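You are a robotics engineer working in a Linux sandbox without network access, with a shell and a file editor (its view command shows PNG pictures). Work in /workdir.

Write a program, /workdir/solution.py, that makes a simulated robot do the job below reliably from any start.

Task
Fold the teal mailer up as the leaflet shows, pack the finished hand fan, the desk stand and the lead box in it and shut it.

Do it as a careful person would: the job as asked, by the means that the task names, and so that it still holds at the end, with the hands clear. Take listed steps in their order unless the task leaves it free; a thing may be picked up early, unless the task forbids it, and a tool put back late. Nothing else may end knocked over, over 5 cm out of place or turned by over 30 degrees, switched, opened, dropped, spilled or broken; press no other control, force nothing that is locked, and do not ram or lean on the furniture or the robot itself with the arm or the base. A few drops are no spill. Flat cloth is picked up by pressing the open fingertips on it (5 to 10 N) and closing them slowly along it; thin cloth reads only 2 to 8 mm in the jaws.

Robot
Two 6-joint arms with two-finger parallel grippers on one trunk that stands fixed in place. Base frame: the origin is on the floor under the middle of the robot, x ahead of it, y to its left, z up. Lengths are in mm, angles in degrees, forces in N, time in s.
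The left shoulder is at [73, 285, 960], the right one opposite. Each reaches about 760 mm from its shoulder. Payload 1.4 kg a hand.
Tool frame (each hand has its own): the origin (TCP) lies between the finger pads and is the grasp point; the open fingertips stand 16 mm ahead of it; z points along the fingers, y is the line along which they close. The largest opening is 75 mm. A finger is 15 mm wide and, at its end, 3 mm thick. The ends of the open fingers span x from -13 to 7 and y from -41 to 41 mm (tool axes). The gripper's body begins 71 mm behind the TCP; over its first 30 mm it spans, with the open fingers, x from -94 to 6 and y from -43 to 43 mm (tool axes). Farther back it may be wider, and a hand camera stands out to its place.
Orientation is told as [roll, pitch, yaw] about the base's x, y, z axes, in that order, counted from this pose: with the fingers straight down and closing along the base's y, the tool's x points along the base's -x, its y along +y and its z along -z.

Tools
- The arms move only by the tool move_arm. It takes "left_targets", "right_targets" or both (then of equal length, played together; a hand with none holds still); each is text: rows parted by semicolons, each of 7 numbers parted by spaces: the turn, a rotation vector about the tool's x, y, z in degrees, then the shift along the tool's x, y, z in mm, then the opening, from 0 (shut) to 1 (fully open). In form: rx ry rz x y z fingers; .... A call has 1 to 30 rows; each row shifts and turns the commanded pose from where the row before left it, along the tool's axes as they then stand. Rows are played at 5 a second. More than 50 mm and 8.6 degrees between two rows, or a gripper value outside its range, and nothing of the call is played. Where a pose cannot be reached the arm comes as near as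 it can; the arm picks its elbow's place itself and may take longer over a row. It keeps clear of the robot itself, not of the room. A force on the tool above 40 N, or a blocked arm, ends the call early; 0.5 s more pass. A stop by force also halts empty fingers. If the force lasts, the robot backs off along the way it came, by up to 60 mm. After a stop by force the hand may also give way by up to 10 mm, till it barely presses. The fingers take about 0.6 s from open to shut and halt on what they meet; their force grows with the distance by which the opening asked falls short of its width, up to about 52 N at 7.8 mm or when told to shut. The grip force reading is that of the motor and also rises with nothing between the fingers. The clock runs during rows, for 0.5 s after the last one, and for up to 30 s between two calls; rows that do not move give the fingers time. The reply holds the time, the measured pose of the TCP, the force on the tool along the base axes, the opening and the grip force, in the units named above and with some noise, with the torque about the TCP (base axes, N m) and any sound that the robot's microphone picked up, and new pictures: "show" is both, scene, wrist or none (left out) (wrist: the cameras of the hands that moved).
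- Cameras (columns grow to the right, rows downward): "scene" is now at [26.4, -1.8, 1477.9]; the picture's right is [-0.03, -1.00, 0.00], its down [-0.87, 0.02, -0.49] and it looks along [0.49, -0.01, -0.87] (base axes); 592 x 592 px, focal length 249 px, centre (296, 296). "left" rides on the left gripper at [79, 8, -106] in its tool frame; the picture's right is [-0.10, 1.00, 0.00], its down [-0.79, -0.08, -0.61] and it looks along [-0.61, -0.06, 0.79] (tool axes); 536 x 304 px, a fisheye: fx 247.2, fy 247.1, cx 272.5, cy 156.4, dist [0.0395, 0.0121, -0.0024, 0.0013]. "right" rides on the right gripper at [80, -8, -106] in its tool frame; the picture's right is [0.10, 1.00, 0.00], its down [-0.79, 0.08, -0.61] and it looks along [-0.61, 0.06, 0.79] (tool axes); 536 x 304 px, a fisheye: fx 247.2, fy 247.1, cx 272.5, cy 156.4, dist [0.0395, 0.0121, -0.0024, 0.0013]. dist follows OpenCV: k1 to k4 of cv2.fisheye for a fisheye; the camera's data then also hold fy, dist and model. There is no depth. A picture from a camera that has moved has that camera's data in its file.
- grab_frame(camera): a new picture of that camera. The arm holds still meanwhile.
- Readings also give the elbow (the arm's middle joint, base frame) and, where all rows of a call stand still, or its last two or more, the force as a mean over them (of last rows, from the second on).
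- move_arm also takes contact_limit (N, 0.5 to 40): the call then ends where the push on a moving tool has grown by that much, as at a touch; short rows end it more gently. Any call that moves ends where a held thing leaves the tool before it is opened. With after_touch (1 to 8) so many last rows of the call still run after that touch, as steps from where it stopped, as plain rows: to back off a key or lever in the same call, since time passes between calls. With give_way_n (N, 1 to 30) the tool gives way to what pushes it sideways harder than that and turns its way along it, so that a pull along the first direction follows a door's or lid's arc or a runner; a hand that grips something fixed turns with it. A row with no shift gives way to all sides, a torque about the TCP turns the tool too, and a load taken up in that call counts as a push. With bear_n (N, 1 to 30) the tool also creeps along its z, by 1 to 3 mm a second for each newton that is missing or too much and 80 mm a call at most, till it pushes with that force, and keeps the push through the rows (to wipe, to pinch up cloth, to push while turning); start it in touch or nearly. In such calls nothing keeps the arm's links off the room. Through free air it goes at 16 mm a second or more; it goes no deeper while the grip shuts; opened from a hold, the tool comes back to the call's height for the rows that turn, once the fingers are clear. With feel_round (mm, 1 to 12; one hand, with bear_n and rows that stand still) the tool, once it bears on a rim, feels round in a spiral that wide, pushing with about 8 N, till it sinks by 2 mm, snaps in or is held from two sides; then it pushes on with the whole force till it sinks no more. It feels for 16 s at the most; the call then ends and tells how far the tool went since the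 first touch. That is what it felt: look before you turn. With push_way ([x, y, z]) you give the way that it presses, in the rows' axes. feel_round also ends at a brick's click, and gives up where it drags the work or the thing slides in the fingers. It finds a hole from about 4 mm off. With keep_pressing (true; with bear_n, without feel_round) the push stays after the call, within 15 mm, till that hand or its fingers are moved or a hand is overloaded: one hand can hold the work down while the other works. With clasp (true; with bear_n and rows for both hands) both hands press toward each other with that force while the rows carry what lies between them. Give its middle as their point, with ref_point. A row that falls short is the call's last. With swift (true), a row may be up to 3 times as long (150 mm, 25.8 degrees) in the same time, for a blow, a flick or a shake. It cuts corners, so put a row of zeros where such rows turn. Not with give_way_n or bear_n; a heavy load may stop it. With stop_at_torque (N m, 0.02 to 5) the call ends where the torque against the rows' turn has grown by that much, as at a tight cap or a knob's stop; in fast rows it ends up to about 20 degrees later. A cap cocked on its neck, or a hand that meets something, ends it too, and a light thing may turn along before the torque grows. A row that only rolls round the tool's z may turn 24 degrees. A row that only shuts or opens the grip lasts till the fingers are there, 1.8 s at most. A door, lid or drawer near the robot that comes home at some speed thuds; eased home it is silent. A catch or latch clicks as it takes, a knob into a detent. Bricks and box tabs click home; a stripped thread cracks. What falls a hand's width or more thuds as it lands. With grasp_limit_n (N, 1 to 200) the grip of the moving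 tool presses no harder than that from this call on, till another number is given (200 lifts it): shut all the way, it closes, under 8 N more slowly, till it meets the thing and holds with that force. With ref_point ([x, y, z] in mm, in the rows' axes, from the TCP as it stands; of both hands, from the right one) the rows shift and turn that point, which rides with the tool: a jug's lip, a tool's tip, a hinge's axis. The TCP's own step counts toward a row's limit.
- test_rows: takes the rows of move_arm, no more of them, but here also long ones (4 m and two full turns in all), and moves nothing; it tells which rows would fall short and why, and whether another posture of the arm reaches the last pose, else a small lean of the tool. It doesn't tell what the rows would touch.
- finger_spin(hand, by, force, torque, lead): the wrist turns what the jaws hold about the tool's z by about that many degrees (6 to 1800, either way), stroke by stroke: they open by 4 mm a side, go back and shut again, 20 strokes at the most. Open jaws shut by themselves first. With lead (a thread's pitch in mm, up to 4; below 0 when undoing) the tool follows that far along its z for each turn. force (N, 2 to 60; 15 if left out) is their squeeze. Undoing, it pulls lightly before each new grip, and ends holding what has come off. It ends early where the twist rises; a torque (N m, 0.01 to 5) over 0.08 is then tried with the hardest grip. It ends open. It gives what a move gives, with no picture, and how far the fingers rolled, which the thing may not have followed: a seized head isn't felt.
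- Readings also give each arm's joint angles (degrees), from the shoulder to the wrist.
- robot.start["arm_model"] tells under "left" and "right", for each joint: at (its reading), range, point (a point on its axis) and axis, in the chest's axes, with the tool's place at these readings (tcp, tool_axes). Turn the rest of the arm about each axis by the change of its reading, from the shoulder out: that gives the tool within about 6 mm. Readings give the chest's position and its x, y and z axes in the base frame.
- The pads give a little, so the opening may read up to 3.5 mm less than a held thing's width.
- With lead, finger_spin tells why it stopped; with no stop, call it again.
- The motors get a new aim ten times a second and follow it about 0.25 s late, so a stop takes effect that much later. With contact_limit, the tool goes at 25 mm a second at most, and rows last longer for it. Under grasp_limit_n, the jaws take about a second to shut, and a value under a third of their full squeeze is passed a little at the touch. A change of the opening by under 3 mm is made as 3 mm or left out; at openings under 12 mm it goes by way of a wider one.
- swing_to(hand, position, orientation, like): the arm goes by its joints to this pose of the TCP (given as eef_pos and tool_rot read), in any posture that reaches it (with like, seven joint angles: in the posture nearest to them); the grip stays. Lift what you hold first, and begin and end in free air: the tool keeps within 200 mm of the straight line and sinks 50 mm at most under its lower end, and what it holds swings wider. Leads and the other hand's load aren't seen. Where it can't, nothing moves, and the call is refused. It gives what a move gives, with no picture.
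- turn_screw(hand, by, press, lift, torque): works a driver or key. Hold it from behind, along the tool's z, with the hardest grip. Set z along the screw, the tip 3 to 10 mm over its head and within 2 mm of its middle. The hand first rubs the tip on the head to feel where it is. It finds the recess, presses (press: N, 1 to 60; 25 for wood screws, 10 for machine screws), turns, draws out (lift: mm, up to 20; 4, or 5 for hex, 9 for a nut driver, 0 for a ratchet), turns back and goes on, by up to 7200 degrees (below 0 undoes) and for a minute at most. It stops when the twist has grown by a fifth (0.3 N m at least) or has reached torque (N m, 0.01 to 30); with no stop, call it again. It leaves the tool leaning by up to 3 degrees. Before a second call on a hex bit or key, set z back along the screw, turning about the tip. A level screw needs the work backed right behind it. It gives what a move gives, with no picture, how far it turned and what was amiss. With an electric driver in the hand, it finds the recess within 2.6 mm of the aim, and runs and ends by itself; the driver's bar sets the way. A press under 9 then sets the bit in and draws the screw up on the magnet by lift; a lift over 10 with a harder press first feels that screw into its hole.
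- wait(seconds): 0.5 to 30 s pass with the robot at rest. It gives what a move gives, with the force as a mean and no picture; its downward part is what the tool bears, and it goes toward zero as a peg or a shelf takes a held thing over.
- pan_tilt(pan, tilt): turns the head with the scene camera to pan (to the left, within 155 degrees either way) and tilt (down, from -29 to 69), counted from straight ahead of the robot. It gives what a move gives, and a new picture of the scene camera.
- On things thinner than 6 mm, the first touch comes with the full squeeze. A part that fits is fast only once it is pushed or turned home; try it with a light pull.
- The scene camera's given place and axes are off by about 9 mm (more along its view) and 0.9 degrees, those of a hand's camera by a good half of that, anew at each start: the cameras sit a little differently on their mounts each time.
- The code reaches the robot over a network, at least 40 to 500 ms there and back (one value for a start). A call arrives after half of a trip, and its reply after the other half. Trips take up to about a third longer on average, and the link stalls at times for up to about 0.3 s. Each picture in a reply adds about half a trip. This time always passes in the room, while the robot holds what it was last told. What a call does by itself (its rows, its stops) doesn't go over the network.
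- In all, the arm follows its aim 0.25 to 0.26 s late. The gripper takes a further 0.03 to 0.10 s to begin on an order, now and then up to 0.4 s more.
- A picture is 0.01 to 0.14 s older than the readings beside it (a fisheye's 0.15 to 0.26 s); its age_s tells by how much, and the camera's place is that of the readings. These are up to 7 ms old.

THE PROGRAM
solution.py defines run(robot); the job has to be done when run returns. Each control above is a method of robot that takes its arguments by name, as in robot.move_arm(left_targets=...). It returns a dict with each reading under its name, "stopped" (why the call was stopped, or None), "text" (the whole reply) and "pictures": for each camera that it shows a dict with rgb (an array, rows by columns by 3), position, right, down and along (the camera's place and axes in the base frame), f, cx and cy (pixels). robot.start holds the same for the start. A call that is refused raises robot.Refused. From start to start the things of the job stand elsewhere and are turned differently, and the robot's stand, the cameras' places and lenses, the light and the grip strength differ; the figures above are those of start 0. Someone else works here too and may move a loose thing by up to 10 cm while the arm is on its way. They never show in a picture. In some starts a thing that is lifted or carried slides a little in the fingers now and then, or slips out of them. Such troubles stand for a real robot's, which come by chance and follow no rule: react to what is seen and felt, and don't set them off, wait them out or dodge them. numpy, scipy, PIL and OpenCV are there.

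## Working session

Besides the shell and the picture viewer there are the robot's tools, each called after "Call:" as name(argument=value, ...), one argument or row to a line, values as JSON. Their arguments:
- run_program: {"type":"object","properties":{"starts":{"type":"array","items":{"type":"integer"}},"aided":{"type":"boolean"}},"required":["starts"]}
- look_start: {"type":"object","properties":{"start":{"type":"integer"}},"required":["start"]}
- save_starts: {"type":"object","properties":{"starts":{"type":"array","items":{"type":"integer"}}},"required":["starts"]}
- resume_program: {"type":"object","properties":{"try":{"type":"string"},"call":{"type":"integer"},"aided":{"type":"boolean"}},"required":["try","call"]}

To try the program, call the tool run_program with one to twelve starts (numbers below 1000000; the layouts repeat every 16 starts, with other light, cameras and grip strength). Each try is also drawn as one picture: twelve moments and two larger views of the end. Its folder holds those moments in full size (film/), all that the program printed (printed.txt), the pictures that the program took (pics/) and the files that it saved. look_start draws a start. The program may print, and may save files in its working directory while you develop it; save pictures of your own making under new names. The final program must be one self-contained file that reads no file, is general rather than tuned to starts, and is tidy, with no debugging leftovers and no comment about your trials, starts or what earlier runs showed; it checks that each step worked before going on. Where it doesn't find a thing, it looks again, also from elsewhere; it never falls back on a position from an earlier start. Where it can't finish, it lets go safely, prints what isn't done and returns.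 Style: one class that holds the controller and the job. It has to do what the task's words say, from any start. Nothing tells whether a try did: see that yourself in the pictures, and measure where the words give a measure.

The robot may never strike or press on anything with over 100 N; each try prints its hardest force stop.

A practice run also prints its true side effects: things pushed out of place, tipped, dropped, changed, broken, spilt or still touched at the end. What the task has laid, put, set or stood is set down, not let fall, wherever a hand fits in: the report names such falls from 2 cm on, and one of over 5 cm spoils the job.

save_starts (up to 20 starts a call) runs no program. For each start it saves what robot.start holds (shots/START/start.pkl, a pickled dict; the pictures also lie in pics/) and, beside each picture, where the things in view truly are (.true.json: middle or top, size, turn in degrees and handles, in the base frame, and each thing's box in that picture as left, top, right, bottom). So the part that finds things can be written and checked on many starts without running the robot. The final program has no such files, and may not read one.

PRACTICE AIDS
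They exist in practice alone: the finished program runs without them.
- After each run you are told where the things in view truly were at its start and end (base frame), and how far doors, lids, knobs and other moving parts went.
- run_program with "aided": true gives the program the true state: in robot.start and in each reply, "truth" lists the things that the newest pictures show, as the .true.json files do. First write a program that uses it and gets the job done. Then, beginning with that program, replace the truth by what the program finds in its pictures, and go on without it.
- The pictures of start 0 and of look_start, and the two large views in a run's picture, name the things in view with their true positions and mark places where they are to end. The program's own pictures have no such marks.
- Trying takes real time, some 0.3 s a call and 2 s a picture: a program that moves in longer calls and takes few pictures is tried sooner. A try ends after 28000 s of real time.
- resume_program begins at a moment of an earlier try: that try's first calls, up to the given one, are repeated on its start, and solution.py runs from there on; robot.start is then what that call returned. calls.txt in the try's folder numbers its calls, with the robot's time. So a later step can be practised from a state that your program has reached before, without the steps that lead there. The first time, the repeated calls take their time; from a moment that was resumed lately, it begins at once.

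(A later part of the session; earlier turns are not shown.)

Call:
run_program(
  starts=[1,2,3,6,10,12],
  aided=true,
)

```text
start 1: the program ran to its end; ended at 93 s after 66 calls; force stops 0; side effects: none; picture: runs/074_start1/film.png
truly, at the start (base frame, mm): teal mailer middle [417.0, -3.0, 741.0], turned -65.0 degrees; finished hand fan middle [507.0, 414.0, 762.0], turned 165.0 degrees; teal mailer inside top [420.0, -1.0, 743.0], turned -65.0 degrees; desk stand middle [375.0, -258.0, 753.0], turned -84.0 degrees; lead box middle [651.0, -118.0, 751.0], turned 3.0 degrees; teal mailer left inner wall middle [324.0, 194.0, 741.0], turned to 0.0 degrees (shut 90.0, open 0.0); teal mailer left wall top middle [339.0, 162.0, 741.0], turned to 0.0 degrees (shut 90.0, open 0.0); teal mailer front wall middle [330.0, -44.0, 741.0], turned to 0.0 degrees (shut 90.0, open 0.0); teal mailer left outer wall middle [355.0, 129.0, 741.0], turned to 0.0 degrees (shut 90.0, open 0.0); teal mailer left back ear middle [444.0, 163.0, 741.0], turned to 0.0 degrees (shut 90.0, open 0.0); teal mailer right front ear middle [390.0, -169.0, 741.0], turned to -0.0 degrees (shut 90.0, open 0.0); teal mailer left front ear middle [272.0, 82.0, 741.0], turned to -0.0 degrees (shut 90.0, open 0.0); teal mailer right outer wall middle [479.0, -135.0, 741.0], turned to 0.0 degrees (shut 90.0, open 0.0); teal mailer left lid wing middle [537.0, 193.0, 741.0], turned to 0.0 degrees (shut 90.0, open 0.0); teal mailer right wall top middle [494.0, -167.0, 741.0], turned to 0.0 degrees (shut 90.0, open 0.0); teal mailer back wall middle [504.0, 38.0, 741.0], turned to -0.0 degrees (shut 90.0, open 0.0)
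truly, at the end (base frame, mm): teal mailer middle [417.0, -3.0, 741.0], turned -65.0 degrees; finished hand fan middle [573.0, 396.0, 762.0], turned 119.0 degrees; teal mailer inside top [420.0, -1.0, 743.0], turned -65.0 degrees; desk stand middle [543.0, -279.0, 753.0], turned -167.0 degrees; lead box middle [651.0, -118.0, 751.0], turned 3.0 degrees; teal mailer right inner wall middle [509.0, -199.0, 741.0], turned to 0.0 degrees (shut 90.0, open 0.0); teal mailer right wall top middle [494.0, -167.0, 741.0], turned to 0.0 degrees (shut 90.0, open 0.0); teal mailer right outer wall middle [479.0, -135.0, 741.0], turned to 0.0 degrees (shut 90.0, open 0.0); teal mailer right front ear middle [390.0, -169.0, 741.0], turned to -0.0 degrees (shut 90.0, open 0.0); folded orange t-shirt middle [460.0, -474.0, 769.0], turned -89.0 degrees; teal mailer right back ear middle [562.0, -88.0, 741.0], turned to 0.0 degrees (shut 90.0, open 0.0); folded orange t-shirt middle [466.0, -482.0, 749.0], turned -91.0 degrees; narrow black plug middle [501.0, 639.0, 745.0], turned -90.0 degrees; pink and blue fan jig middle [649.0, 643.0, 770.0], turned -90.0 degrees; teal mailer left lid wing middle [537.0, 193.0, 741.0], turned to 0.0 degrees (shut 90.0, open 0.0); wide black plug middle [502.0, 686.0, 745.0], turned -90.0 degrees
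truly, parts that move: teal mailer left inner wall turns from 90 (shut) to 0 (open) degrees: 0 at the start, 0 to 0 on the way, 0 at the end; teal mailer left wall top turns from 90 (shut) to 0 (open) degrees: 0 at the start, 0 to 0 on the way, 0 at the end; teal mailer front wall turns from 90 (shut) to 0 (open) degrees: 0 at the start, 0 to 0 on the way, 0 at the end; teal mailer left outer wall turns from 90 (shut) to 0 (open) degrees: 0 at the start, 0 to 0 on the way, 0 at the end; teal mailer left back ear turns from 90 (shut) to 0 (open) degrees: 0 at the start, 0 to 0 on the way, 0 at the end; teal mailer right front ear turns from 90 (shut) to 0 (open) degrees: -0 at the start, -0 to -0 on the way, -0 at the end; teal mailer left front ear turns from 90 (shut) to 0 (open) degrees: -0 at the start, -0 to -0 on the way, -0 at the end; teal mailer right outer wall turns from 90 (shut) to 0 (open) degrees: 0 at the start, 0 to 0 on the way, 0 at the end

start 2: the program ran to its end; ended at 165 s after 94 calls; force stops 1, the hardest at 48 N; side effects: none; picture: runs/074_start2/film.png
truly, at the start (base frame, mm): teal mailer middle [329.0, -9.0, 741.0], turned -69.0 degrees; finished hand fan middle [342.0, 334.0, 762.0], turned -59.0 degrees; teal mailer inside top [333.0, -7.0, 743.0], turned -69.0 degrees; desk stand middle [599.0, -308.0, 753.0], turned -109.0 degrees; lead box middle [393.0, -351.0, 751.0], turned -92.0 degrees; teal mailer left outer wall middle [277.0, 128.0, 741.0], turned to 0.0 degrees (shut 90.0, open 0.0); teal mailer left front ear middle [191.0, 87.0, 741.0], turned to -0.0 degrees (shut 90.0, open 0.0); teal mailer left wall top middle [264.0, 161.0, 741.0], turned to 0.0 degrees (shut 90.0, open 0.0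); teal mailer front wall middle [240.0, -43.0, 741.0], turned to 0.0 degrees (shut 90.0, open 0.0); teal mailer left inner wall middle [251.0, 194.0, 741.0], turned to 0.0 degrees (shut 90.0, open 0.0); teal mailer right front ear middle [290.0, -172.0, 741.0], turned to -0.0 degrees (shut 90.0, open 0.0); teal mailer left back ear middle [369.0, 155.0, 741.0], turned to 0.0 degrees (shut 90.0, open 0.0); teal mailer back wall middle [420.0, 26.0, 741.0], turned to -0.0 degrees (shut 90.0, open 0.0); teal mailer right outer wall middle [382.0, -145.0, 741.0], turned to 0.0 degrees (shut 90.0, open 0.0); teal mailer right wall top middle [395.0, -178.0, 741.0], turned to 0.0 degrees (shut 90.0, open 0.0); teal mailer right inner wall middle [408.0, -211.0, 741.0], turned to 0.0 degrees (shut 90.0, open 0.0)
truly, at the end (base frame, mm): teal mailer middle [337.0, -24.0, 742.0], turned -88.0 degrees; finished hand fan middle [532.0, 331.0, 762.0], turned -106.0 degrees; teal mailer inside top [341.0, -24.0, 743.0], turned -88.0 degrees; desk stand middle [526.0, -353.0, 753.0], turned -15.0 degrees; teal mailer left inner wall middle [329.0, 193.0, 742.0], turned to -0.0 degrees (shut 90.0, open 0.0); teal mailer left wall top middle [330.0, 158.0, 742.0], turned to 0.8 degrees (shut 90.0, open 0.0); teal mailer right inner wall middle [345.0, -241.0, 742.0], turned to -0.0 degrees (shut 90.0, open 0.0); teal mailer right wall top middle [344.0, -206.0, 742.0], turned to 0.2 degrees (shut 90.0, open 0.0); teal mailer left outer wall middle [332.0, 122.0, 741.0], turned to -0.0 degrees (shut 90.0, open 0.0); teal mailer right outer wall middle [343.0, -170.0, 741.0], turned to -0.0 degrees (shut 90.0, open 0.0); teal mailer right front ear middle [247.0, -166.0, 742.0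], turned to 0.0 degrees (shut 90.0, open 0.0); teal mailer left front ear middle [237.0, 111.0, 742.0], turned to 0.1 degrees (shut 90.0, open 0.0); teal mailer left back ear middle [427.0, 118.0, 742.0], turned to 0.1 degrees (shut 90.0, open 0.0); teal mailer right back ear middle [438.0, -159.0, 742.0], turned to 0.0 degrees (shut 90.0, open 0.0); teal mailer front wall middle [241.0, -28.0, 742.0], turned to 0.1 degrees (shut 90.0, open 0.0); teal mailer left lid wing middle [525.0, 110.0, 742.0], turned to 0.0 degrees (shut 90.0, open 0.0)
truly, parts that move: teal mailer left outer wall turns from 90 (shut) to 0 (open) degrees: 0 at the start, 0 to 0 on the way, -0 at the end; teal mailer left front ear turns from 90 (shut) to 0 (open) degrees: -0 at the start, -0 to 0.1 on the way, 0.1 at the end; teal mailer left wall top turns from 90 (shut) to 0 (open) degrees: 0 at the start, 0 to 0.8 on the way, 0.8 at the end; teal mailer front wall turns from 90 (shut) to 0 (open) degrees: 0 at the start, 0 to 0.1 on the way, 0.1 at the end; teal mailer left inner wall turns from 90 (shut) to 0 (open) degrees: 0 at the start, 0 to 0 on the way, -0 at the end; teal mailer right front ear turns from 90 (shut) to 0 (open) degrees: -0 at the start, -0 to -0 on the way, 0 at the end; teal mailer left back ear turns from 90 (shut) to 0 (open) degrees: 0 at the start, 0 to 0.1 on the way, 0.1 at the end; teal mailer back wall turns from 90 (shut) to 0 (open) degrees: -0 at the start, -0 to -0 on the way, -0 at the end

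start 3: the program ran to its end; ended at 137 s after 95 calls; force stops 0; side effects: none; picture: runs/074_start3/film.png
truly, at the start (base frame, mm): teal mailer middle [350.0, 96.0, 741.0], turned -118.0 degrees; finished hand fan middle [426.0, 397.0, 762.0], turned -12.0 degrees; teal mailer inside top [353.0, 94.0, 743.0], turned -118.0 degrees; desk stand middle [368.0, -256.0, 753.0], turned 163.0 degrees; lead box middle [623.0, -174.0, 751.0], turned 146.0 degrees; teal mailer right back ear middle [369.0, -71.0, 741.0], turned to 0.0 degrees (shut 90.0, open 0.0); teal mailer right wall top middle [265.0, -65.0, 741.0], turned to 0.0 degrees (shut 90.0, open 0.0); teal mailer right outer wall middle [282.0, -33.0, 741.0], turned to 0.0 degrees (shut 90.0, open 0.0); teal mailer right inner wall middle [249.0, -96.0, 741.0], turned to 0.0 degrees (shut 90.0, open 0.0); teal mailer left outer wall middle [418.0, 225.0, 741.0], turned to 0.0 degrees (shut 90.0, open 0.0); teal mailer left front ear middle [330.0, 263.0, 741.0], turned to -0.0 degrees (shut 90.0, open 0.0); teal mailer front wall middle [265.0, 141.0, 741.0], turned to 0.0 degrees (shut 90.0, open 0.0); teal mailer left wall top middle [435.0, 257.0, 741.0], turned to 0.0 degrees (shut 90.0, open 0.0); teal mailer right lid wing middle [461.0, -106.0, 741.0], turned to 0.0 degrees (shut 90.0, open 0.0); teal mailer left back ear middle [499.0, 174.0, 741.0], turned to 0.0 degrees (shut 90.0, open 0.0); teal mailer back wall middle [435.0, 51.0, 741.0], turned to -0.0 degrees (shut 90.0, open 0.0)
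truly, at the end (base frame, mm): teal mailer middle [381.0, 56.0, 742.0], turned -91.0 degrees; finished hand fan middle [552.0, 410.0, 762.0], turned 121.0 degrees; teal mailer inside top [385.0, 56.0, 743.0], turned -91.0 degrees; desk stand middle [534.0, -267.0, 753.0], turned -177.0 degrees; teal mailer right inner wall middle [376.0, -161.0, 742.0], turned to -0.0 degrees (shut 90.0, open 0.0); teal mailer right wall top middle [377.0, -126.0, 742.0], turned to 0.5 degrees (shut 90.0, open 0.0); teal mailer left inner wall middle [387.0, 273.0, 742.0], turned to -0.0 degrees (shut 90.0, open 0.0); teal mailer left wall top middle [386.0, 238.0, 742.0], turned to 0.2 degrees (shut 90.0, open 0.0); teal mailer right outer wall middle [378.0, -90.0, 741.0], turned to -0.0 degrees (shut 90.0, open 0.0); teal mailer left outer wall middle [385.0, 202.0, 741.0], turned to -0.0 degrees (shut 90.0, open 0.0); teal mailer left front ear middle [290.0, 197.0, 742.0], turned to 0.0 degrees (shut 90.0, open 0.0); teal mailer right front ear middle [283.0, -80.0, 742.0], turned to 0.0 degrees (shut 90.0, open 0.0); teal mailer right back ear middle [473.0, -85.0, 742.0], turned to 0.0 degrees (shut 90.0, open 0.0); teal mailer left back ear middle [480.0, 192.0, 742.0], turned to 0.0 degrees (shut 90.0, open 0.0); teal mailer front wall middle [285.0, 58.0, 742.0], turned to 0.1 degrees (shut 90.0, open 0.0); teal mailer right lid wing middle [571.0, -75.0, 742.0], turned to 0.0 degrees (shut 90.0, open 0.0)
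truly, parts that move: teal mailer right back ear turns from 90 (shut) to 0 (open) degrees: 0 at the start, 0 to 0 on the way, 0 at the end; teal mailer right wall top turns from 90 (shut) to 0 (open) degrees: 0 at the start, 0 to 0.5 on the way, 0.5 at the end; teal mailer right outer wall turns from 90 (shut) to 0 (open) degrees: 0 at the start, 0 to 0 on the way, -0 at the end; teal mailer right inner wall turns from 90 (shut) to 0 (open) degrees: 0 at the start, 0 to 0 on the way, -0 at the end; teal mailer left outer wall turns from 90 (shut) to 0 (open) degrees: 0 at the start, 0 to 0 on the way, -0 at the end; teal mailer left front ear turns from 90 (shut) to 0 (open) degrees: -0 at the start, -0 to -0 on the way, 0 at the end; teal mailer front wall turns from 90 (shut) to 0 (open) degrees: 0 at the start, 0 to 0.1 on the way, 0.1 at the end; teal mailer left wall top turns from 90 (shut) to 0 (open) degrees: 0 at the start, 0 to 0.2 on the way, 0.2 at the end

start 6: the program ran to its end; ended at 183 s after 152 calls; force stops 0; side effects: none; picture: runs/074_start6/film.png
truly, at the start (base frame, mm): teal mailer middle [269.0, -25.0, 741.0], turned -90.0 degrees; finished hand fan middle [524.0, 239.0, 762.0], turned -140.0 degrees; teal mailer inside top [273.0, -25.0, 743.0], turned -90.0 degrees; desk stand middle [234.0, -331.0, 753.0], turned -5.0 degrees; lead box middle [334.0, -342.0, 751.0], turned 40.0 degrees; teal mailer right wall top middle [269.0, -207.0, 741.0], turned to 0.0 degrees (shut 90.0, open 0.0); teal mailer right inner wall middle [268.0, -243.0, 741.0], turned to 0.0 degrees (shut 90.0, open 0.0); teal mailer right back ear middle [364.0, -165.0, 741.0], turned to 0.0 degrees (shut 90.0, open 0.0); teal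 mailer left outer wall middle [270.0, 121.0, 741.0], turned to 0.0 degrees (shut 90.0, open 0.0); teal mailer right outer wall middle [269.0, -171.0, 741.0], turned to 0.0 degrees (shut 90.0, open 0.0); teal mailer front wall middle [173.0, -25.0, 741.0], turned to 0.0 degrees (shut 90.0, open 0.0); teal mailer back wall middle [366.0, -26.0, 741.0], turned to -0.0 degrees (shut 90.0, open 0.0); teal mailer left wall top middle [270.0, 156.0, 741.0], turned to 0.0 degrees (shut 90.0, open 0.0); teal mailer left back ear middle [365.0, 113.0, 741.0], turned to 0.0 degrees (shut 90.0, open 0.0); teal mailer left front ear middle [175.0, 114.0, 741.0], turned to -0.0 degrees (shut 90.0, open 0.0); teal mailer right lid wing middle [461.0, -153.0, 741.0], turned to 0.0 degrees (shut 90.0, open 0.0)
truly, at the end (base frame, mm): teal mailer middle [269.0, -25.0, 741.0], turned -90.0 degrees; finished hand fan middle [529.0, 337.0, 762.0], turned 76.0 degrees; teal mailer inside top [273.0, -25.0, 743.0], turned -90.0 degrees; desk stand middle [234.0, -331.0, 753.0], turned -5.0 degrees; lead box middle [334.0, -342.0, 751.0], turned 40.0 degrees; black charging lead middle [279.0, 563.0, 742.0]; folded orange t-shirt middle [360.0, -574.0, 769.0], turned -89.0 degrees; teal mailer right inner wall middle [268.0, -243.0, 741.0], turned to 0.0 degrees (shut 90.0, open 0.0); folded orange t-shirt middle [366.0, -582.0, 749.0], turned -91.0 degrees; narrow black plug middle [401.0, 538.0, 745.0], turned -90.0 degrees; teal mailer right wall top middle [269.0, -207.0, 741.0], turned to 0.0 degrees (shut 90.0, open 0.0); wide black plug middle [402.0, 586.0, 745.0], turned -90.0 degrees; teal mailer left inner wall middle [270.0, 192.0, 741.0], turned to 0.0 degrees (shut 90.0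, open 0.0); teal mailer right outer wall middle [269.0, -171.0, 741.0], turned to 0.0 degrees (shut 90.0, open 0.0); teal mailer right front ear middle [174.0, -164.0, 741.0], turned to -0.0 degrees (shut 90.0, open 0.0); teal mailer left wall top middle [270.0, 156.0, 741.0], turned to 0.0 degrees (shut 90.0, open 0.0)
truly, parts that move: teal mailer right wall top turns from 90 (shut) to 0 (open) degrees: 0 at the start, 0 to 0 on the way, 0 at the end; teal mailer right inner wall turns from 90 (shut) to 0 (open) degrees: 0 at the start, 0 to 0 on the way, 0 at the end; teal mailer right back ear turns from 90 (shut) to 0 (open) degrees: 0 at the start, 0 to 0 on the way, 0 at the end; teal mailer left outer wall turns from 90 (shut) to 0 (open) degrees: 0 at the start, 0 to 0 on the way, 0 at the end; teal mailer right outer wall turns from 90 (shut) to 0 (open) degrees: 0 at the start, 0 to 0 on the way, 0 at the end; teal mailer front wall turns from 90 (shut) to 0 (open) degrees: 0 at the start, 0 to 0 on the way, 0 at the end; teal mailer back wall turns from 90 (shut) to 0 (open) degrees: -0 at the start, -0 to -0 on the way, -0 at the end; teal mailer left wall top turns from 90 (shut) to 0 (open) degrees: 0 at the start, 0 to 0 on the way, 0 at the end

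start 10: the program ran to its end; ended at 81 s after 53 calls; force stops 0; side effects: none; picture: runs/074_start10/film.png
truly, at the start (base frame, mm): teal mailer middle [395.0, 107.0, 741.0], turned -100.0 degrees; finished hand fan middle [456.0, 464.0, 762.0], turned -155.0 degrees; teal mailer inside top [399.0, 107.0, 743.0], turned -100.0 degrees; desk stand middle [418.0, -201.0, 753.0], turned -65.0 degrees; lead box middle [625.0, -131.0, 751.0], turned 55.0 degrees; teal mailer left front ear middle [324.0, 260.0, 741.0], turned to -0.0 degrees (shut 90.0, open 0.0); teal mailer right front ear middle [277.0, -13.0, 741.0], turned to -0.0 degrees (shut 90.0, open 0.0); teal mailer left outer wall middle [419.0, 251.0, 741.0], turned to 0.0 degrees (shut 90.0, open 0.0); teal mailer front wall middle [300.0, 123.0, 741.0], turned to 0.0 degrees (shut 90.0, open 0.0); teal mailer right wall top middle [364.0, -72.0, 741.0], turned to 0.0 degrees (shut 90.0, open 0.0); teal mailer right inner wall middle [358.0, -107.0, 741.0], turned to 0.0 degrees (shut 90.0, open 0.0); teal mailer right outer wall middle [370.0, -37.0, 741.0], turned to 0.0 degrees (shut 90.0, open 0.0); teal mailer left wall top middle [425.0, 286.0, 741.0], turned to 0.0 degrees (shut 90.0, open 0.0); teal mailer left inner wall middle [431.0, 321.0, 741.0], turned to 0.0 degrees (shut 90.0, open 0.0); teal mailer left back ear middle [512.0, 228.0, 741.0], turned to 0.0 degrees (shut 90.0, open 0.0); teal mailer right back ear middle [465.0, -45.0, 741.0], turned to 0.0 degrees (shut 90.0, open 0.0)
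truly, at the end (base frame, mm): teal mailer middle [395.0, 107.0, 741.0], turned -100.0 degrees; finished hand fan middle [529.0, 459.0, 762.0], turned 120.0 degrees; teal mailer inside top [399.0, 107.0, 743.0], turned -100.0 degrees; desk stand middle [530.0, -210.0, 753.0], turned -179.0 degrees; lead box middle [625.0, -131.0, 751.0], turned 55.0 degrees; teal mailer right lid wing middle [563.0, -50.0, 741.0], turned to 0.0 degrees (shut 90.0, open 0.0); teal mailer right back ear middle [465.0, -45.0, 741.0], turned to 0.0 degrees (shut 90.0, open 0.0); teal mailer left inner wall middle [431.0, 321.0, 741.0], turned to 0.0 degrees (shut 90.0, open 0.0); teal mailer right inner wall middle [358.0, -107.0, 741.0], turned to 0.0 degrees (shut 90.0, open 0.0); folded orange t-shirt middle [460.0, -424.0, 769.0], turned -89.0 degrees; teal mailer right wall top middle [364.0, -72.0, 741.0], turned to 0.0 degrees (shut 90.0, open 0.0); teal mailer left wall top middle [425.0, 286.0, 741.0], turned to 0.0 degrees (shut 90.0, open 0.0); folded orange t-shirt middle [466.0, -432.0, 749.0], turned -91.0 degrees; teal mailer right outer wall middle [370.0, -37.0, 741.0], turned to 0.0 degrees (shut 90.0, open 0.0); pink and blue fan jig middle [649.0, 693.0, 770.0], turned -90.0 degrees; teal mailer left outer wall middle [419.0, 251.0, 741.0], turned to 0.0 degrees (shut 90.0, open 0.0)
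truly, parts that move: teal mailer left front ear turns from 90 (shut) to 0 (open) degrees: -0 at the start, -0 to -0 on the way, -0 at the end; teal mailer right front ear turns from 90 (shut) to 0 (open) degrees: -0 at the start, -0 to -0 on the way, -0 at the end; teal mailer left outer wall turns from 90 (shut) to 0 (open) degrees: 0 at the start, 0 to 0 on the way, 0 at the end; teal mailer front wall turns from 90 (shut) to 0 (open) degrees: 0 at the start, 0 to 0 on the way, 0 at the end; teal mailer right wall top turns from 90 (shut) to 0 (open) degrees: 0 at the start, 0 to 0 on the way, 0 at the end; teal mailer right inner wall turns from 90 (shut) to 0 (open) degrees: 0 at the start, 0 to 0 on the way, 0 at the end; teal mailer right outer wall turns from 90 (shut) to 0 (open) degrees: 0 at the start, 0 to 0 on the way, 0 at the end; teal mailer left wall top turns from 90 (shut) to 0 (open) degrees: 0 at the start, 0 to 0 on the way, 0 at the end

start 12: the program ran to its end; ended at 37 s after 22 calls; force stops 0; side effects: none; picture: runs/074_start12/film.png
truly, at the start (base frame, mm): teal mailer middle [390.0, -35.0, 741.0], turned -60.0 degrees; finished hand fan middle [712.0, 297.0, 762.0], turned 38.0 degrees; teal mailer inside top [394.0, -33.0, 743.0], turned -60.0 degrees; desk stand middle [319.0, -350.0, 753.0], turned 114.0 degrees; lead box middle [567.0, -337.0, 751.0], turned -130.0 degrees; teal mailer left outer wall middle [317.0, 91.0, 741.0], turned to 0.0 degrees (shut 90.0, open 0.0); teal mailer left wall top middle [299.0, 122.0, 741.0], turned to 0.0 degrees (shut 90.0, open 0.0); teal mailer right front ear middle [378.0, -203.0, 741.0], turned to -0.0 degrees (shut 90.0, open 0.0); teal mailer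 left inner wall middle [281.0, 152.0, 741.0], turned to 0.0 degrees (shut 90.0, open 0.0); teal mailer left back ear middle [403.0, 132.0, 741.0], turned to 0.0 degrees (shut 90.0, open 0.0); teal mailer left front ear middle [238.0, 37.0, 741.0], turned to -0.0 degrees (shut 90.0, open 0.0); teal mailer front wall middle [307.0, -84.0, 741.0], turned to 0.0 degrees (shut 90.0, open 0.0); teal mailer right outer wall middle [464.0, -161.0, 741.0], turned to 0.0 degrees (shut 90.0, open 0.0); teal mailer right wall top middle [482.0, -192.0, 741.0], turned to 0.0 degrees (shut 90.0, open 0.0); teal mailer back wall middle [474.0, 13.0, 741.0], turned to -0.0 degrees (shut 90.0, open 0.0); teal mailer right inner wall middle [500.0, -223.0, 741.0], turned to 0.0 degrees (shut 90.0, open 0.0)
truly, at the end (base frame, mm): teal mailer middle [390.0, -35.0, 741.0], turned -60.0 degrees; finished hand fan middle [712.0, 297.0, 762.0], turned 38.0 degrees; teal mailer inside top [394.0, -33.0, 743.0], turned -60.0 degrees; desk stand middle [319.0, -350.0, 753.0], turned 114.0 degrees; lead box middle [567.0, -337.0, 751.0], turned -130.0 degrees; black charging lead middle [379.0, 563.0, 742.0]; folded orange t-shirt middle [460.0, -574.0, 769.0], turned -89.0 degrees; folded orange t-shirt middle [466.0, -582.0, 749.0], turned -91.0 degrees; teal mailer right front ear middle [378.0, -203.0, 741.0], turned to -0.0 degrees (shut 90.0, open 0.0); teal mailer left inner wall middle [281.0, 152.0, 741.0], turned to 0.0 degrees (shut 90.0, open 0.0); narrow black plug middle [501.0, 538.0, 745.0], turned -90.0 degrees; teal mailer left wall top middle [299.0, 122.0, 741.0], turned to 0.0 degrees (shut 90.0, open 0.0); wide black plug middle [502.0, 586.0, 745.0], turned -90.0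 degrees; teal mailer left back ear middle [403.0, 132.0, 741.0], turned to 0.0 degrees (shut 90.0, open 0.0); teal mailer right inner wall middle [500.0, -223.0, 741.0], turned to 0.0 degrees (shut 90.0, open 0.0); teal mailer left outer wall middle [317.0, 91.0, 741.0], turned to 0.0 degrees (shut 90.0, open 0.0)
truly, parts that move: teal mailer left outer wall turns from 90 (shut) to 0 (open) degrees: 0 at the start, 0 to 0 on the way, 0 at the end; teal mailer left wall top turns from 90 (shut) to 0 (open) degrees: 0 at the start, 0 to 0 on the way, 0 at the end; teal mailer right front ear turns from 90 (shut) to 0 (open) degrees: -0 at the start, -0 to -0 on the way, -0 at the end; teal mailer left inner wall turns from 90 (shut) to 0 (open) degrees: 0 at the start, 0 to 0 on the way, 0 at the end; teal mailer left back ear turns from 90 (shut) to 0 (open) degrees: 0 at the start, 0 to 0 on the way, 0 at the end; teal mailer left front ear turns from 90 (shut) to 0 (open) degrees: -0 at the start, -0 to -0 on the way, -0 at the end; teal mailer front wall turns from 90 (shut) to 0 (open) degrees: 0 at the start, 0 to 0 on the way, 0 at the end; teal mailer right outer wall turns from 90 (shut) to 0 (open) degrees: 0 at the start, 0 to 0 on the way, 0 at the end
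```

```bash
cd /workdir; ls -d runs/07[4-9]* runs/08* 2>/dev/null; for d in runs/07[4-9]*; do echo "#### $d"; cut -c1-170 $d/log.txt; done
```

```text
runs/074_start1
runs/074_start10
runs/074_start12
runs/074_start2
runs/074_start3
runs/074_start6
#### runs/074_start1
calibrated 8 1.38 3.69 [406.3   7.1 740. ] 26.809903876648878
tie [-10.7  10.1   0. ] 1.8099038766488746
survey [385.  68. 740.] 744.0
  spot[20] hand fan scene [485.7 432.3 166. ] d= [-10.6   8.2] 1.0 q 0.94 0.06
  spot[20] desk stand scene [ 372.5 -252.9   98.1] d= [ 8.2 -5. ] 2.1 q 0.92 0.08
  spot[20] lead box scene [ 648.4 -103.2    6.1] d= [8.1 4.7] 3.1 q 0.78 0.09
== MARK surveyed call 20 t 32.6
aside hand fan (1, -10, 0) [485.7 432.3 740. ] [548. 420. 740.] 120
  spot[22] hand fan left [477.1 426.6 165.8] d= [-19.2   2.5] 0.8 q 0.89 0.04
[29 45s] shut: l [240.6 350.9   7.2] e=[-2.6  0.4  0.2] r=0.9 F=[-2.7 -0.3  1.2] o=41.8 | box 417 -3 741 25 0  
  # 31 move_arm ['stopped in row 1 (left hand): the held thing left the tool; the commanded pose is now the measured one']
  spot[34] hand fan scene [475.3 426.6 163.7] d= [-10.9   8.5] 1.7 q 0.94 0.06
[35 51s] aside: l [ 41.3 451.8 204.2] e=[-1.  -0.7  0.2] r=0.4 F=[ 1.1 -0.5  0.4] o=74.9 | box 417 -3 741 25 0  
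aside hand fan (1, -10, 0) [475.3 426.6 740. ] [548. 420. 740.] 120
  spot[37] hand fan left [467.  421.6 163.4] d= [-19.2   3.5] 1.4 q 0.89 0.04
[43 62s] shut: l [228.5 351.3   7.8] e=[-3.8  0.4  0.8] r=0.8 F=[-1.2 -0.1 -0.9] o=42.1 | box 417 -3 741 25 0  
  spot[49] hand fan left [541.9 418.7 120. ] d= [-20.4  12.6] 1.0 q 0.88 0.04
[50 70s] aside: l [309.3 325.5  93.9] e=[-2.1 -3.4 -2. ] r=1.0 F=[ 0.8 -0.6 -1.9] o=74.9 | box 417 -3 741 25 0  
aside desk stand (0, -10, 0) [ 372.5 -252.9  740. ] [ 540. -268.  740.] 15
  spot[52] desk stand right [ 373.4 -250.5   99.6] d= [ 9.1 -2.6] 3.6 q 0.89 0.07
[59 83s] shut: r [-142.7 -214.5    7. ] e=[ 2.9  0.7 -0. ] r=0.6 F=[-0.7 -1.1  0.1] o=37.1 | box 417 -3 741 25 0  
  spot[65] desk stand right [ 540.1 -266.5   14.6] d= [7.8 2.4] 1.6 q 0.95 0.05
[66 93s] aside: r [ -15.3 -301.6   97.3] e=[1.4 1.8 1.4] r=0.6 F=[-0.3  1.  -1.6] o=74.9 | box 417 -3 741 25 0  
EXC Failed('there is no room to fold the mailer') ['run:1588', 'exp:1594', 'prepare:1467', 'clear_room:1139']
== MARK end call 66 t 92.8
#### runs/074_start10
calibrated 10 1.93 6.1 [399.6 103.8 740. ] -10.631591822154093
tie [ 4.6 -3.2  0. ] -0.6315918221540926
survey [385. 100. 740.] 760.0
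  spot[24] hand fan scene [ 468.5  465.9 -156. ] d= [7.8 5.1] -1.0 q 0.93 0.05
  spot[24] desk stand scene [ 418.6 -207.1  114.2] d= [-4.1 -2.9] -0.8 q 0.94 0.07
  spot[24] lead box scene [ 629.  -140.4   53.9] d= [-0.6 -6.1] -1.1 q 0.82 0.07
== MARK surveyed call 24 t 37.0
aside hand fan (1, -10, 0) [468.5 465.9 740. ] [548. 452. 740.] 120
  spot[26] hand fan left [ 469.6  461.5 -155.3] d= [8.9 0.7] -0.3 q 0.92 0.02
[31 48s] shut: l [ -9.  355.6   7.4] e=[-1.8 -1.8  0.4] r=0.7 F=[-3.4 -1.8  0.7] o=41.9 | box 395 107 741 -10 0  
  spot[37] hand fan left [540.6 453.4 119.3] d= [ 6.9 -2.4] -0.7 q 0.92 0.03
[38 58s] aside: l [ 62.9 386.5  92.4] e=[-2.8 -1.6 -3.5] r=0.8 F=[ 0.   0.3 -1. ] o=74.5 | box 395 107 741 -10 0  
aside desk stand (0, -10, 0) [ 418.6 -207.1  740. ] [ 532. -220.  740.] 0
  spot[40] desk stand right [ 416.3 -202.5  114.6] d= [-6.4  1.7] -0.4 q 0.69 0.04
[46 70s] shut: r [  72.4 -298.7    8.2] e=[-0.4 -0.8  1.2] r=0.9 F=[-1.3 -1.5  0.4] o=37.1 | box 395 107 741 -10 0  
  spot[52] desk stand right [ 521.4 -219.8   -0.4] d= [-13.3  -6.5] -1.4 q 0.94 0.06
[53 81s] aside: r [ 175.9 -296.7   94. ] e=[-2.  -0.7 -1.9] r=0.7 F=[-0.8 -0.1 -1.3] o=75.0 | box 395 107 741 -10 0  
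EXC Failed('there is no room to fold the mailer') ['run:1588', 'exp:1594', 'prepare:1467', 'clear_room:1139']
== MARK end call 53 t 81.0
#### runs/074_start12
calibrated 9 1.07 3.34 [387.1 -23.1 740. ] 31.97843118831993
tie [-2.9 11.9  0. ] 1.9784311883199308
survey [385. -20. 740.] 752.0
  spot[22] hand fan scene [703.3 322.2  39.4] d= [-5.7 13.3] 1.4 q 0.95 0.06
  spot[22] desk stand scene [ 324.7 -343.5  116.5] d= [ 8.6 -5.4] 2.5 q 0.93 0.08
  spot[22] lead box scene [ 575.4 -323.5   48.8] d= [11.4  1.6] -1.2 q 0.75 0.07
== MARK surveyed call 22 t 36.5
EXC Failed('there is no room to fold the mailer') ['run:1588', 'exp:1594', 'prepare:1467', 'clear_room:1139']
== MARK end call 22 t 36.5
#### runs/074_start2
calibrated 9 0.67 1.81 [336.4  -4.9 740. ] 21.309273908748548
tie [7.4 4.1 0. ] 0.3092739087485512
survey [385. -20. 740.] 668.0
  spot[22] hand fan scene [348.8 341.8 -57.8] d= [-0.7  3.7] 1.2 q 0.95 0.05
  spot[22] desk stand scene [ 404.3 -355.5   87.6] d= [-202.1  -51.6] 16.6 q 0.74 0.27
  spot[22] lead box scene [ 610.6 -305.6   68.6] d= [210.2  41.3] -19.4 q 0.83 0.22
  spot[22] desk stand scene [ 611.  -307.3   70.3] d= [ 4.5 -3.4] -0.7 q 0.93 0.09
  spot[22] lead box scene [ 403.4 -352.6   87.8] d= [ 2.9 -5.7] -0.2 q 0.8 0.07
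== MARK surveyed call 22 t 40.5
aside hand fan (0, -10, 0) [348.8 341.8 740. ] [548. 332. 740.] 60
  spot[24] hand fan left [349.4 339.  -58.7] d= [-0.   0.9] 0.3 q 0.81 0.04
  # 26 move_arm ['stopped in row 1 (left hand): the force on the tool passed its limit at 48 N (the readings are from after the stop); the commanded pose is now the measu
[29 53s] shut: l [156.8 328.   41.5] e=[19.4 14.2 34.5] r=6.6 F=[-7.2  0.3 36.1] o=19.5 | box 329 -9 741 21 0  
  spot[33] hand fan scene [467.3 348.5 133.9] d= [-0.1  4.4] 172.9 q 0.83 0.32
aside hand fan (1, -10, 0) [467.3 348.5 740. ] [536. 336. 740.] 75
  spot[35] hand fan left [465.6 343.4 141.1] d= [-1.8 -0.7] -179.9 q 0.67 0.34
[42 74s] shut: l [242.1 288.5   5.7] e=[ 1.2  0.4 -1.3] r=0.4 F=[ 0.5 -1.1  0.2] o=41.8 | box 329 -9 741 21 0  
  spot[48] hand fan left [538.5 349.8  74.1] d= [-1.  14.7] -179.9 q 0.68 0.29
[49 84s] aside: l [323.5 262.1  93.5] e=[-0.7 -2.6 -2.4] r=0.9 F=[-0.8 -0.  -1.4] o=74.5 | box 329 -9 741 21 0  
aside desk stand (1, 0, -5) [ 611.  -307.3  740. ] [ 536. -340.  740.] 165
  spot[51] desk stand right [ 606.6 -303.1   71.3] d= [0.2 0.8] 0.3 q 0.95 0.05
[58 100s] shut: r [ 146.4 -379.2    9.2] e=[ 3.  -3.2  0.2] r=1.0 F=[ 2.  -1.5  0.5] o=36.3 | box 329 -9 741 21 0  
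  spot[64] desk stand right [ 533.7 -352.9  164.7] d= [ 0.3 -4. ] -0.3 q 0.96 0.04
[65 113s] aside: r [  63.7 -393.   100.2] e=[ 3.2 -3.4  1.6] r=3.4 F=[ 3.6 -2.6 -0.3] o=75.0 | box 329 -9 741 21 0  
aside lead box (0, -20, 0) [ 403.4 -352.6  740. ] [ 596. -440.  740.] 15
  spot[67] lead box right [ 405.6 -350.1   88. ] d= [ 5.2 -3.2] 0.0 q 0.82 0.04
[74 128s] shut: r [ -61.4 -345.1    7.4] e=[-0.4  1.6  0.4] r=0.5 F=[ 1.4 -0.5  0.6] o=35.3 | box 329 -9 741 21 0  
  spot[80] lead box right [ 588.1 -439.3   14.5] d= [ 1.6 -3.4] 0.5 q 0.82 0.03
[81 139s] aside: r [  52.7 -491.9   93.7] e=[-7.2  5.2  0.9] r=1.6 F=[-1.8  1.  -1.8] o=75.0 | box 329 -9 741 21 0  
  locate[84] d= [0.8 0.1] 0.1 q 0.93 0.04 
== MARK cleared call 84 t 145.8
carried [339.8 -21.4   3.4]
carried [343.  -20.6  -0.7]
  locate[93] d= [ 1.5 -0.2] 0.1 q 0.93 0.04 
[94 163s] slid: l [ -1.5 194.5 112.3] e=[ 5.8 -5.6  2.3] r=1.8 F=[-0.2  0.4 -1.4] o=0.0 | box 337 -24 742 2 0  
== MARK prepare call 94 t 163.4
== MARK end call 94 t 163.4
#### runs/074_start3
calibrated 10 1.27 3.14 [338.1  93.4 740. ] -28.279809774051934
tie [-11.9  -2.6   0. ] -0.27980977405192675
survey [385.  52. 740.] 696.0
  spot[24] hand fan scene [417.8 398.2 -12.3] d= [3.7 3.8] -0.3 q 0.91 0.06
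  spot[24] desk stand scene [ 354.  -261.8  162.1] d= [-2.1 -3.2] -0.9 q 0.93 0.07
  spot[24] lead box scene [ 612.5 -179.8  145.7] d= [ 1.4 -3.2] -0.3 q 0.81 0.08
== MARK surveyed call 24 t 37.3
aside hand fan (0, -10, 0) [417.8 398.2 740. ] [548. 404. 740.] 120
  spot[26] hand fan left [417.3 393.4 -13.1] d= [ 3.2 -1. ] -1.1 q 0.79 0.02
[33 50s] shut: l [-70.6 302.5   8.9] e=[-0.1  0.3  1.9] r=0.5 F=[ 0.4 -0.1 -0.4] o=41.6 | box 350 96 741 -28 0  
  spot[39] hand fan left [542.5 403.1 120.8] d= [ 2.3 -4.3] -0.2 q 0.76 0.03
[40 61s] aside: l [ 45.4 368.9  97.8] e=[-0.9  1.3  1.9] r=0.5 F=[-3.7 -3.6 -0.3] o=74.6 | box 350 96 741 -28 0  
aside desk stand (1, -10, 0) [ 354.  -261.8  740. ] [ 536. -268.  740.] -180
  spot[42] desk stand right [ 362.3 -258.5  160.6] d= [6.2 0. ] -2.4 q 0.96 0.04
[49 72s] shut: r [ 194.6 -297.7    8.3] e=[6.5 0.8 1.3] r=1.2 F=[-0.5 -0.4  0.3] o=37.0 | box 350 96 741 -28 0  
  spot[55] desk stand right [ 517.5 -271.1 -178. ] d= [-4.7 -1.5] -1.0 q 0.95 0.05
[56 81s] aside: r [ 333.1 -231.6   94.8] e=[-1.6 -1.3 -1.2] r=1.3 F=[-0.7 -0.5 -1.3] o=74.9 | box 350 96 741 -28 0  
aside lead box (1, -30, 0) [ 612.5 -179.8  740. ] [ 608. -324.  740.] -135
  spot[58] lead box right [ 608.9 -175.5  145.1] d= [-2.2  1.1] -0.9 q 0.78 0.04
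[65 93s] shut: r [ 371.8 -103.3    6.4] e=[ 5.9  5.2 -0.6] r=1.4 F=[-2.5 -2.3  1.4] o=35.3 | box 350 96 741 -28 0  
  spot[71] lead box right [ 600.2 -333.5 -134.6] d= [-7.  -2.9] -0.6 q 0.78 0.06
[72 102s] aside: r [ 419.8 -276.9   83.6] e=[-5.6 -3.6 -4. ] r=1.2 F=[ 0.8  0.2 -1. ] o=74.9 | box 350 96 741 -28 0  
  locate[75] d= [ 0.7 -0. ] 0.0 q 0.94 0.03 
== MARK cleared call 75 t 108.4
carried [369.5  53.1  -2.9]
carried [370.1  51.2  -0.3]
  locate[84] d= [ 1.3 -0.6] 0.0 q 0.95 0.04 
[85 126s] slid: l [-23.7 192.9 114.6] e=[ 8.8 -0.2  4.6] r=2.0 F=[-0.5 -0.6 -0.5] o=0.0 | box 378 59 742 -6 0  
carried [369.4  52.3  -3.9]
carried [370.5  51.3  -0.2]
  locate[94] d= [ 2.  -0.5] -0.6 q 0.95 0.03 
[95 137s] slid: l [-13.7 196.4 113.7] e=[ 7.6 -1.5  3.7] r=1.7 F=[-0.9 -0.9 -1.3] o=0.0 | box 381 56 742 -1 0  
== MARK prepare call 95 t 136.9
== MARK end call 95 t 136.9
#### runs/074_start6
calibrated 11 0.79 2.19 [268.  -27.5 740. ] -0.9827024795725556
tie [-1.  -2.5  0. ] -0.9827024795725521
survey [385. -20. 740.] 656.0
  spot[26] hand fan scene [ 528.6  235.8 -140.8] d= [ 5.6 -0.7] -0.8 q 0.95 0.05
  spot[26] desk stand scene [ 328.9 -348.3   40.8] d= [ 95.9 -14.7] 45.8 q 0.8 0.25
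  spot[26] lead box scene [ 227.1 -333.9  170.7] d= [-105.9   10.6] -49.3 q 0.81 0.22
  spot[26] desk stand scene [ 228.8 -334.5  173.9] d= [-4.1 -1. ] -1.1 q 0.95 0.05
  spot[26] lead box scene [ 329.3 -347.8   39.7] d= [-3.7 -3.2] -0.3 q 0.84 0.06
== MARK surveyed call 26 t 41.0
aside hand fan (1, -10, 0) [528.6 235.8 740. ] [536. 336. 740.] 75
  spot[28] hand fan left [ 522.2  232.3 -140.8] d= [-0.8 -4.1] -0.8 q 0.91 0.02
[35 57s] shut: l [244.8 256.    6.3] e=[ 4.4 -0.3 -0.7] r=1.0 F=[-0.1 -0.6  0.1] o=41.6 | box 269 -25 741 0 0  
  spot[41] hand fan left [534.9 337.1  75.4] d= [6.9 2.7] -0.6 q 0.91 0.02
[42 70s] aside: l [264.6 391.1  96.5] e=[-3.1 -0.6  0.6] r=0.6 F=[-1.6 -0.1 -0.5] o=74.5 | box 269 -25 741 0 0  
aside desk stand (1, -10, 0) [ 228.8 -334.5  740. ] [ 536. -340.  740.] -180
  # 43 move_arm ["right hand out of reach, approached as far as the arm can: row 4 (row 4: the arm would meet the robot's body; short by 11.0 mm and 1.0 degrees)"]
  spot[44] desk stand right [ 237.4 -338.8  174.2] d= [ 4.5 -5.3] -0.8 q 0.94 0.04
  # 45 move_arm ["right hand out of reach, approached as far as the arm can: row 1 (row 1: the arm would meet the robot's body; short by 18.0 mm and 1.0 degrees)"]
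  # 46 move_arm ["right hand out of reach, approached as far as the arm can: row 1 (row 1: the arm would meet the robot's body; short by 29.0 mm and 1.0 degrees)"]
[48 76s] shut: r [ -38.4 -331.9  125.3] e=[ 0. -0.  0.] r=0.0 F=[ 1.1 -0.5  0.3] o=46.2 | box 269 -25 741 0 0  
  # 49 move_arm ["right hand out of reach, approached as far as the arm can: row 1 (row 1: the arm would meet the robot's body; short by 22.0 mm and 1.0 degrees)"]
  spot[52] desk stand scene [ 228.8 -334.5  173.7] d= [-4.2 -0.9] -1.3 q 0.95 0.06
aside desk stand (1, -10, 0) [ 228.8 -334.5  740. ] [ 536. -340.  740.] -180
  # 53 move_arm ["right hand out of reach, approached as far as the arm can: row 4 (row 4: the arm would meet the robot's body; short by 14.0 mm and 1.0 degrees)"]
  spot[54] desk stand right [ 233.9 -337.4  174.7] d= [ 1.  -3.9] -0.3 q 0.94 0.05
  # 55 move_arm ["right hand out of reach, approached as far as the arm can: row 1 (row 1: the arm would meet the robot's body; short by 18.0 mm and 1.0 degrees)"]
  # 56 move_arm ["right hand out of reach, approached as far as the arm can: row 1 (row 1: the arm would meet the robot's body; short by 29.0 mm and 1.0 degrees)"]
[58 89s] shut: r [ -37.5 -334.8  124.9] e=[-0.  0.  0.] r=0.0 F=[ 0.5 -1.9  0.6] o=51.1 | box 269 -25 741 0 0  
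  # 59 move_arm ["right hand out of reach, approached as far as the arm can: row 1 (row 1: the arm would meet the robot's body; short by 23.0 mm and 1.0 degrees)"]
  spot[62] desk stand scene [ 228.8 -334.5  173.7] d= [-4.2 -0.9] -1.3 q 0.95 0.05
aside desk stand (1, -10, 0) [ 228.8 -334.5  740. ] [ 536. -340.  740.] -180
  # 63 move_arm ["right hand out of reach, approached as far as the arm can: row 4 (row 4: the arm would meet the robot's body; short by 13.0 mm and 1.0 degrees)"]
  spot[64] desk stand right [ 232.1 -337.   174.6] d= [-0.9 -3.5] -0.4 q 0.95 0.04
  # 65 move_arm ["right hand out of reach, approached as far as the arm can: row 1 (row 1: the arm would meet the robot's body; short by 19.0 mm and 1.0 degrees)"]
  # 66 move_arm ["right hand out of reach, approached as far as the arm can: row 1 (row 1: the arm would meet the robot's body; short by 30.0 mm and 1.0 degrees)"]
[68 99s] shut: r [ -36.2 -331.8  125.9] e=[-0. -0.  0.] r=0.0 F=[2.7 0.1 1.4] o=53.9 | box 269 -25 741 0 0  
  # 69 move_arm ["right hand out of reach, approached as far as the arm can: row 1 (row 1: the arm would meet the robot's body; short by 22.0 mm and 1.0 degrees)"]
  spot[72] desk stand scene [ 228.8 -334.4  173.9] d= [-4.2 -0.9] -1.1 q 0.95 0.05
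aside desk stand (1, -10, 0) [ 228.8 -334.4  740. ] [ 536. -340.  740.] -180
  # 73 move_arm ["right hand out of reach, approached as far as the arm can: row 4 (row 4: the arm would meet the robot's body; short by 15.0 mm and 1.0 degrees)"]
  spot[74] desk stand right [ 234.5 -337.6  174.7] d= [ 1.5 -4. ] -0.3 q 0.95 0.05
  # 75 move_arm ["right hand out of reach, approached as far as the arm can: row 1 (row 1: the arm would meet the robot's body; short by 18.0 mm and 1.0 degrees)"]
  # 76 move_arm ["right hand out of reach, approached as far as the arm can: row 1 (row 1: the arm would meet the robot's body; short by 30.0 mm and 1.0 degrees)"]
[78 108s] shut: r [ -38.5 -333.4  126.6] e=[-0.  0. -0.] r=0.0 F=[ 1.1 -0.7  1.8] o=53.9 | box 269 -25 741 0 0  
  # 79 move_arm ["right hand out of reach, approached as far as the arm can: row 1 (row 1: the arm would meet the robot's body; short by 22.0 mm and 1.0 degrees)"]
  spot[82] desk stand scene [ 228.8 -334.4  173.9] d= [-4.2 -0.9] -1.1 q 0.95 0.05
aside desk stand (1, -10, 0) [ 228.8 -334.4  740. ] [ 536. -340.  740.] -180
  # 83 move_arm ["right hand out of reach, approached as far as the arm can: row 4 (row 4: the arm would meet the robot's body; short by 14.0 mm and 1.0 degrees)"]
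  spot[84] desk stand right [ 232.7 -336.9  174.5] d= [-0.3 -3.4] -0.5 q 0.95 0.04
  # 85 move_arm ["right hand out of reach, approached as far as the arm can: row 1 (row 1: the arm would meet the robot's body; short by 17.0 mm and 1.0 degrees)"]
  # 86 move_arm ["right hand out of reach, approached as far as the arm can: row 1 (row 1: the arm would meet the robot's body; short by 28.0 mm and 1.0 degrees)"]
[88 119s] shut: r [ -36.2 -331.5  122.6] e=[ 0. -0. -0.] r=0.0 F=[ 1.5 -0.7  0.9] o=45.1 | box 269 -25 741 0 0  
  # 89 move_arm ["right hand out of reach, approached as far as the arm can: row 1 (row 1: the arm would meet the robot's body; short by 25.0 mm and 1.0 degrees)"]
  spot[92] desk stand scene [ 228.8 -334.5  173.7] d= [-4.2 -0.9] -1.3 q 0.95 0.06
aside desk stand (1, -10, 0) [ 228.8 -334.5  740. ] [ 536. -340.  740.] -180
  # 93 move_arm ["right hand out of reach, approached as far as the arm can: row 4 (row 4: the arm would meet the robot's body; short by 14.0 mm and 1.0 degrees)"]
  spot[94] desk stand right [ 235.7 -337.9  174.8] d= [ 2.7 -4.3] -0.2 q 0.95 0.04
  # 95 move_arm ["right hand out of reach, approached as far as the arm can: row 1 (row 1: the arm would meet the robot's body; short by 16.0 mm and 1.0 degrees)"]
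  # 96 move_arm ["right hand out of reach, approached as far as the arm can: row 1 (row 1: the arm would meet the robot's body; short by 29.0 mm and 1.0 degrees)"]
[98 129s] shut: r [ -36.8 -333.8  125.3] e=[ 0. -0.  0.] r=0.0 F=[ 1.1 -1.5  0.4] o=53.9 | box 269 -25 741 0 0  
  # 99 move_arm ["right hand out of reach, approached as far as the arm can: row 1 (row 1: the arm would meet the robot's body; short by 23.0 mm and 1.0 degrees)"]
  spot[102] desk stand scene [ 228.8 -334.4  173.8] d= [-4.2 -0.9] -1.2 q 0.95 0.06
aside desk stand (1, -10, 0) [ 228.8 -334.4  740. ] [ 536. -340.  740.] -180
  # 103 move_arm ["right hand out of reach, approached as far as the arm can: row 4 (row 4: the arm would meet the robot's body; short by 16.0 mm and 1.0 degrees)"]
  spot[104] desk stand right [ 231.7 -337.4  174.8] d= [-1.3 -3.9] -0.2 q 0.95 0.04
  # 105 move_arm ["right hand out of reach, approached as far as the arm can: row 1 (row 1: the arm would meet the robot's body; short by 18.0 mm and 1.0 degrees)"]
  # 106 move_arm ["right hand out of reach, approached as far as the arm can: row 1 (row 1: the arm would meet the robot's body; short by 28.0 mm and 1.0 degrees)"]
[108 139s] shut: r [ -39.  -333.   126.7] e=[-0. -0.  0.] r=0.0 F=[ 1.  -0.7  0.7] o=53.9 | box 269 -25 741 0 0  
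  # 109 move_arm ["right hand out of reach, approached as far as the arm can: row 1 (row 1: the arm would meet the robot's body; short by 23.0 mm and 1.0 degrees)"]
  spot[112] desk stand scene [ 228.8 -334.5  173.8] d= [-4.2 -0.9] -1.2 q 0.95 0.06
aside desk stand (1, -10, 0) [ 228.8 -334.5  740. ] [ 536. -340.  740.] -180
  # 113 move_arm ["right hand out of reach, approached as far as the arm can: row 4 (row 4: the arm would meet the robot's body; short by 12.0 mm and 1.0 degrees)"]
  spot[114] desk stand right [ 235.  -337.6  174.5] d= [ 2.1 -4.1] -0.5 q 0.95 0.04
  # 115 move_arm ["right hand out of reach, approached as far as the arm can: row 1 (row 1: the arm would meet the robot's body; short by 17.0 mm and 1.0 degrees)"]
  # 116 move_arm ["right hand out of reach, approached as far as the arm can: row 1 (row 1: the arm would meet the robot's body; short by 28.0 mm and 1.0 degrees)"]
[118 148s] shut: r [ -35.4 -331.8  123.7] e=[-0. -0.  0.] r=0.0 F=[ 0.4 -0.3  0.5] o=53.9 | box 269 -25 741 0 0  
  # 119 move_arm ["right hand out of reach, approached as far as the arm can: row 1 (row 1: the arm would meet the robot's body; short by 25.0 mm and 1.0 degrees)"]
  spot[122] desk stand scene [ 228.8 -334.4  173.8] d= [-4.2 -0.9] -1.2 q 0.95 0.06
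aside desk stand (1, -10, 0) [ 228.8 -334.4  740. ] [ 536. -340.  740.] -180
  # 123 move_arm ["right hand out of reach, approached as far as the arm can: row 4 (row 4: the arm would meet the robot's body; short by 14.0 mm and 1.0 degrees)"]
  spot[124] desk stand right [ 235.6 -337.3  174.5] d= [ 2.7 -3.7] -0.5 q 0.95 0.04
  # 125 move_arm ["right hand out of reach, approached as far as the arm can: row 1 (row 1: the arm would meet the robot's body; short by 18.0 mm and 1.0 degrees)"]
  # 126 move_arm ["right hand out of reach, approached as far as the arm can: row 1 (row 1: the arm would meet the robot's body; short by 29.0 mm and 1.0 degrees)"]
[128 158s] shut: r [ -36.6 -331.9  125.9] e=[ 0. -0.  0.] r=0.0 F=[ 1.2 -1.3  0.2] o=48.6 | box 269 -25 741 0 0  
  # 129 move_arm ["right hand out of reach, approached as far as the arm can: row 1 (row 1: the arm would meet the robot's body; short by 23.0 mm and 1.0 degrees)"]
  spot[132] desk stand scene [ 228.8 -334.4  173.8] d= [-4.2 -0.9] -1.2 q 0.95 0.06
aside desk stand (1, -10, 0) [ 228.8 -334.4  740. ] [ 536. -340.  740.] -180
  # 133 move_arm ["right hand out of reach, approached as far as the arm can: row 4 (row 4: the arm would meet the robot's body; short by 14.0 mm and 1.0 degrees)"]
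  spot[134] desk stand right [ 235.4 -337.8  174.8] d= [ 2.4 -4.3] -0.2 q 0.95 0.04
  # 135 move_arm ["right hand out of reach, approached as far as the arm can: row 1 (row 1: the arm would meet the robot's body; short by 19.0 mm and 1.0 degrees)"]
  # 136 move_arm ["right hand out of reach, approached as far as the arm can: row 1 (row 1: the arm would meet the robot's body; short by 32.0 mm and 1.0 degrees)"]
[138 168s] shut: r [ -38.  -332.9  129.1] e=[-0. -0. -0.] r=0.0 F=[ 0.4 -1.2  0.9] o=53.9 | box 269 -25 741 0 0  
  # 139 move_arm ["right hand out of reach, approached as far as the arm can: row 1 (row 1: the arm would meet the robot's body; short by 23.0 mm and 1.0 degrees)"]
  spot[142] desk stand scene [ 228.8 -334.4  173.9] d= [-4.2 -0.9] -1.1 q 0.95 0.05
aside desk stand (1, -10, 0) [ 228.8 -334.4  740. ] [ 536. -340.  740.] -180
  # 143 move_arm ["right hand out of reach, approached as far as the arm can: row 4 (row 4: the arm would meet the robot's body; short by 13.0 mm and 1.0 degrees)"]
  spot[144] desk stand right [ 235.2 -337.6  174.7] d= [ 2.2 -4.1] -0.3 q 0.95 0.04
  # 145 move_arm ["right hand out of reach, approached as far as the arm can: row 1 (row 1: the arm would meet the robot's body; short by 19.0 mm and 1.0 degrees)"]
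  # 146 move_arm ["right hand out of reach, approached as far as the arm can: row 1 (row 1: the arm would meet the robot's body; short by 29.0 mm and 1.0 degrees)"]
[148 178s] shut: r [ -35.7 -330.5  124.7] e=[-0. -0. -0.] r=0.0 F=[ 1.7 -0.4  1.4] o=47.2 | box 269 -25 741 0 0  
  # 149 move_arm ["right hand out of reach, approached as far as the arm can: row 1 (row 1: the arm would meet the robot's body; short by 25.0 mm and 1.0 degrees)"]
  spot[152] desk stand scene [ 228.8 -334.4  173.9] d= [-4.2 -0.9] -1.1 q 0.95 0.06
EXC Failed('there is no room to fold the mailer') ['run:1588', 'exp:1594', 'prepare:1467', 'clear_room:1139']
== MARK end call 152 t 182.5
```

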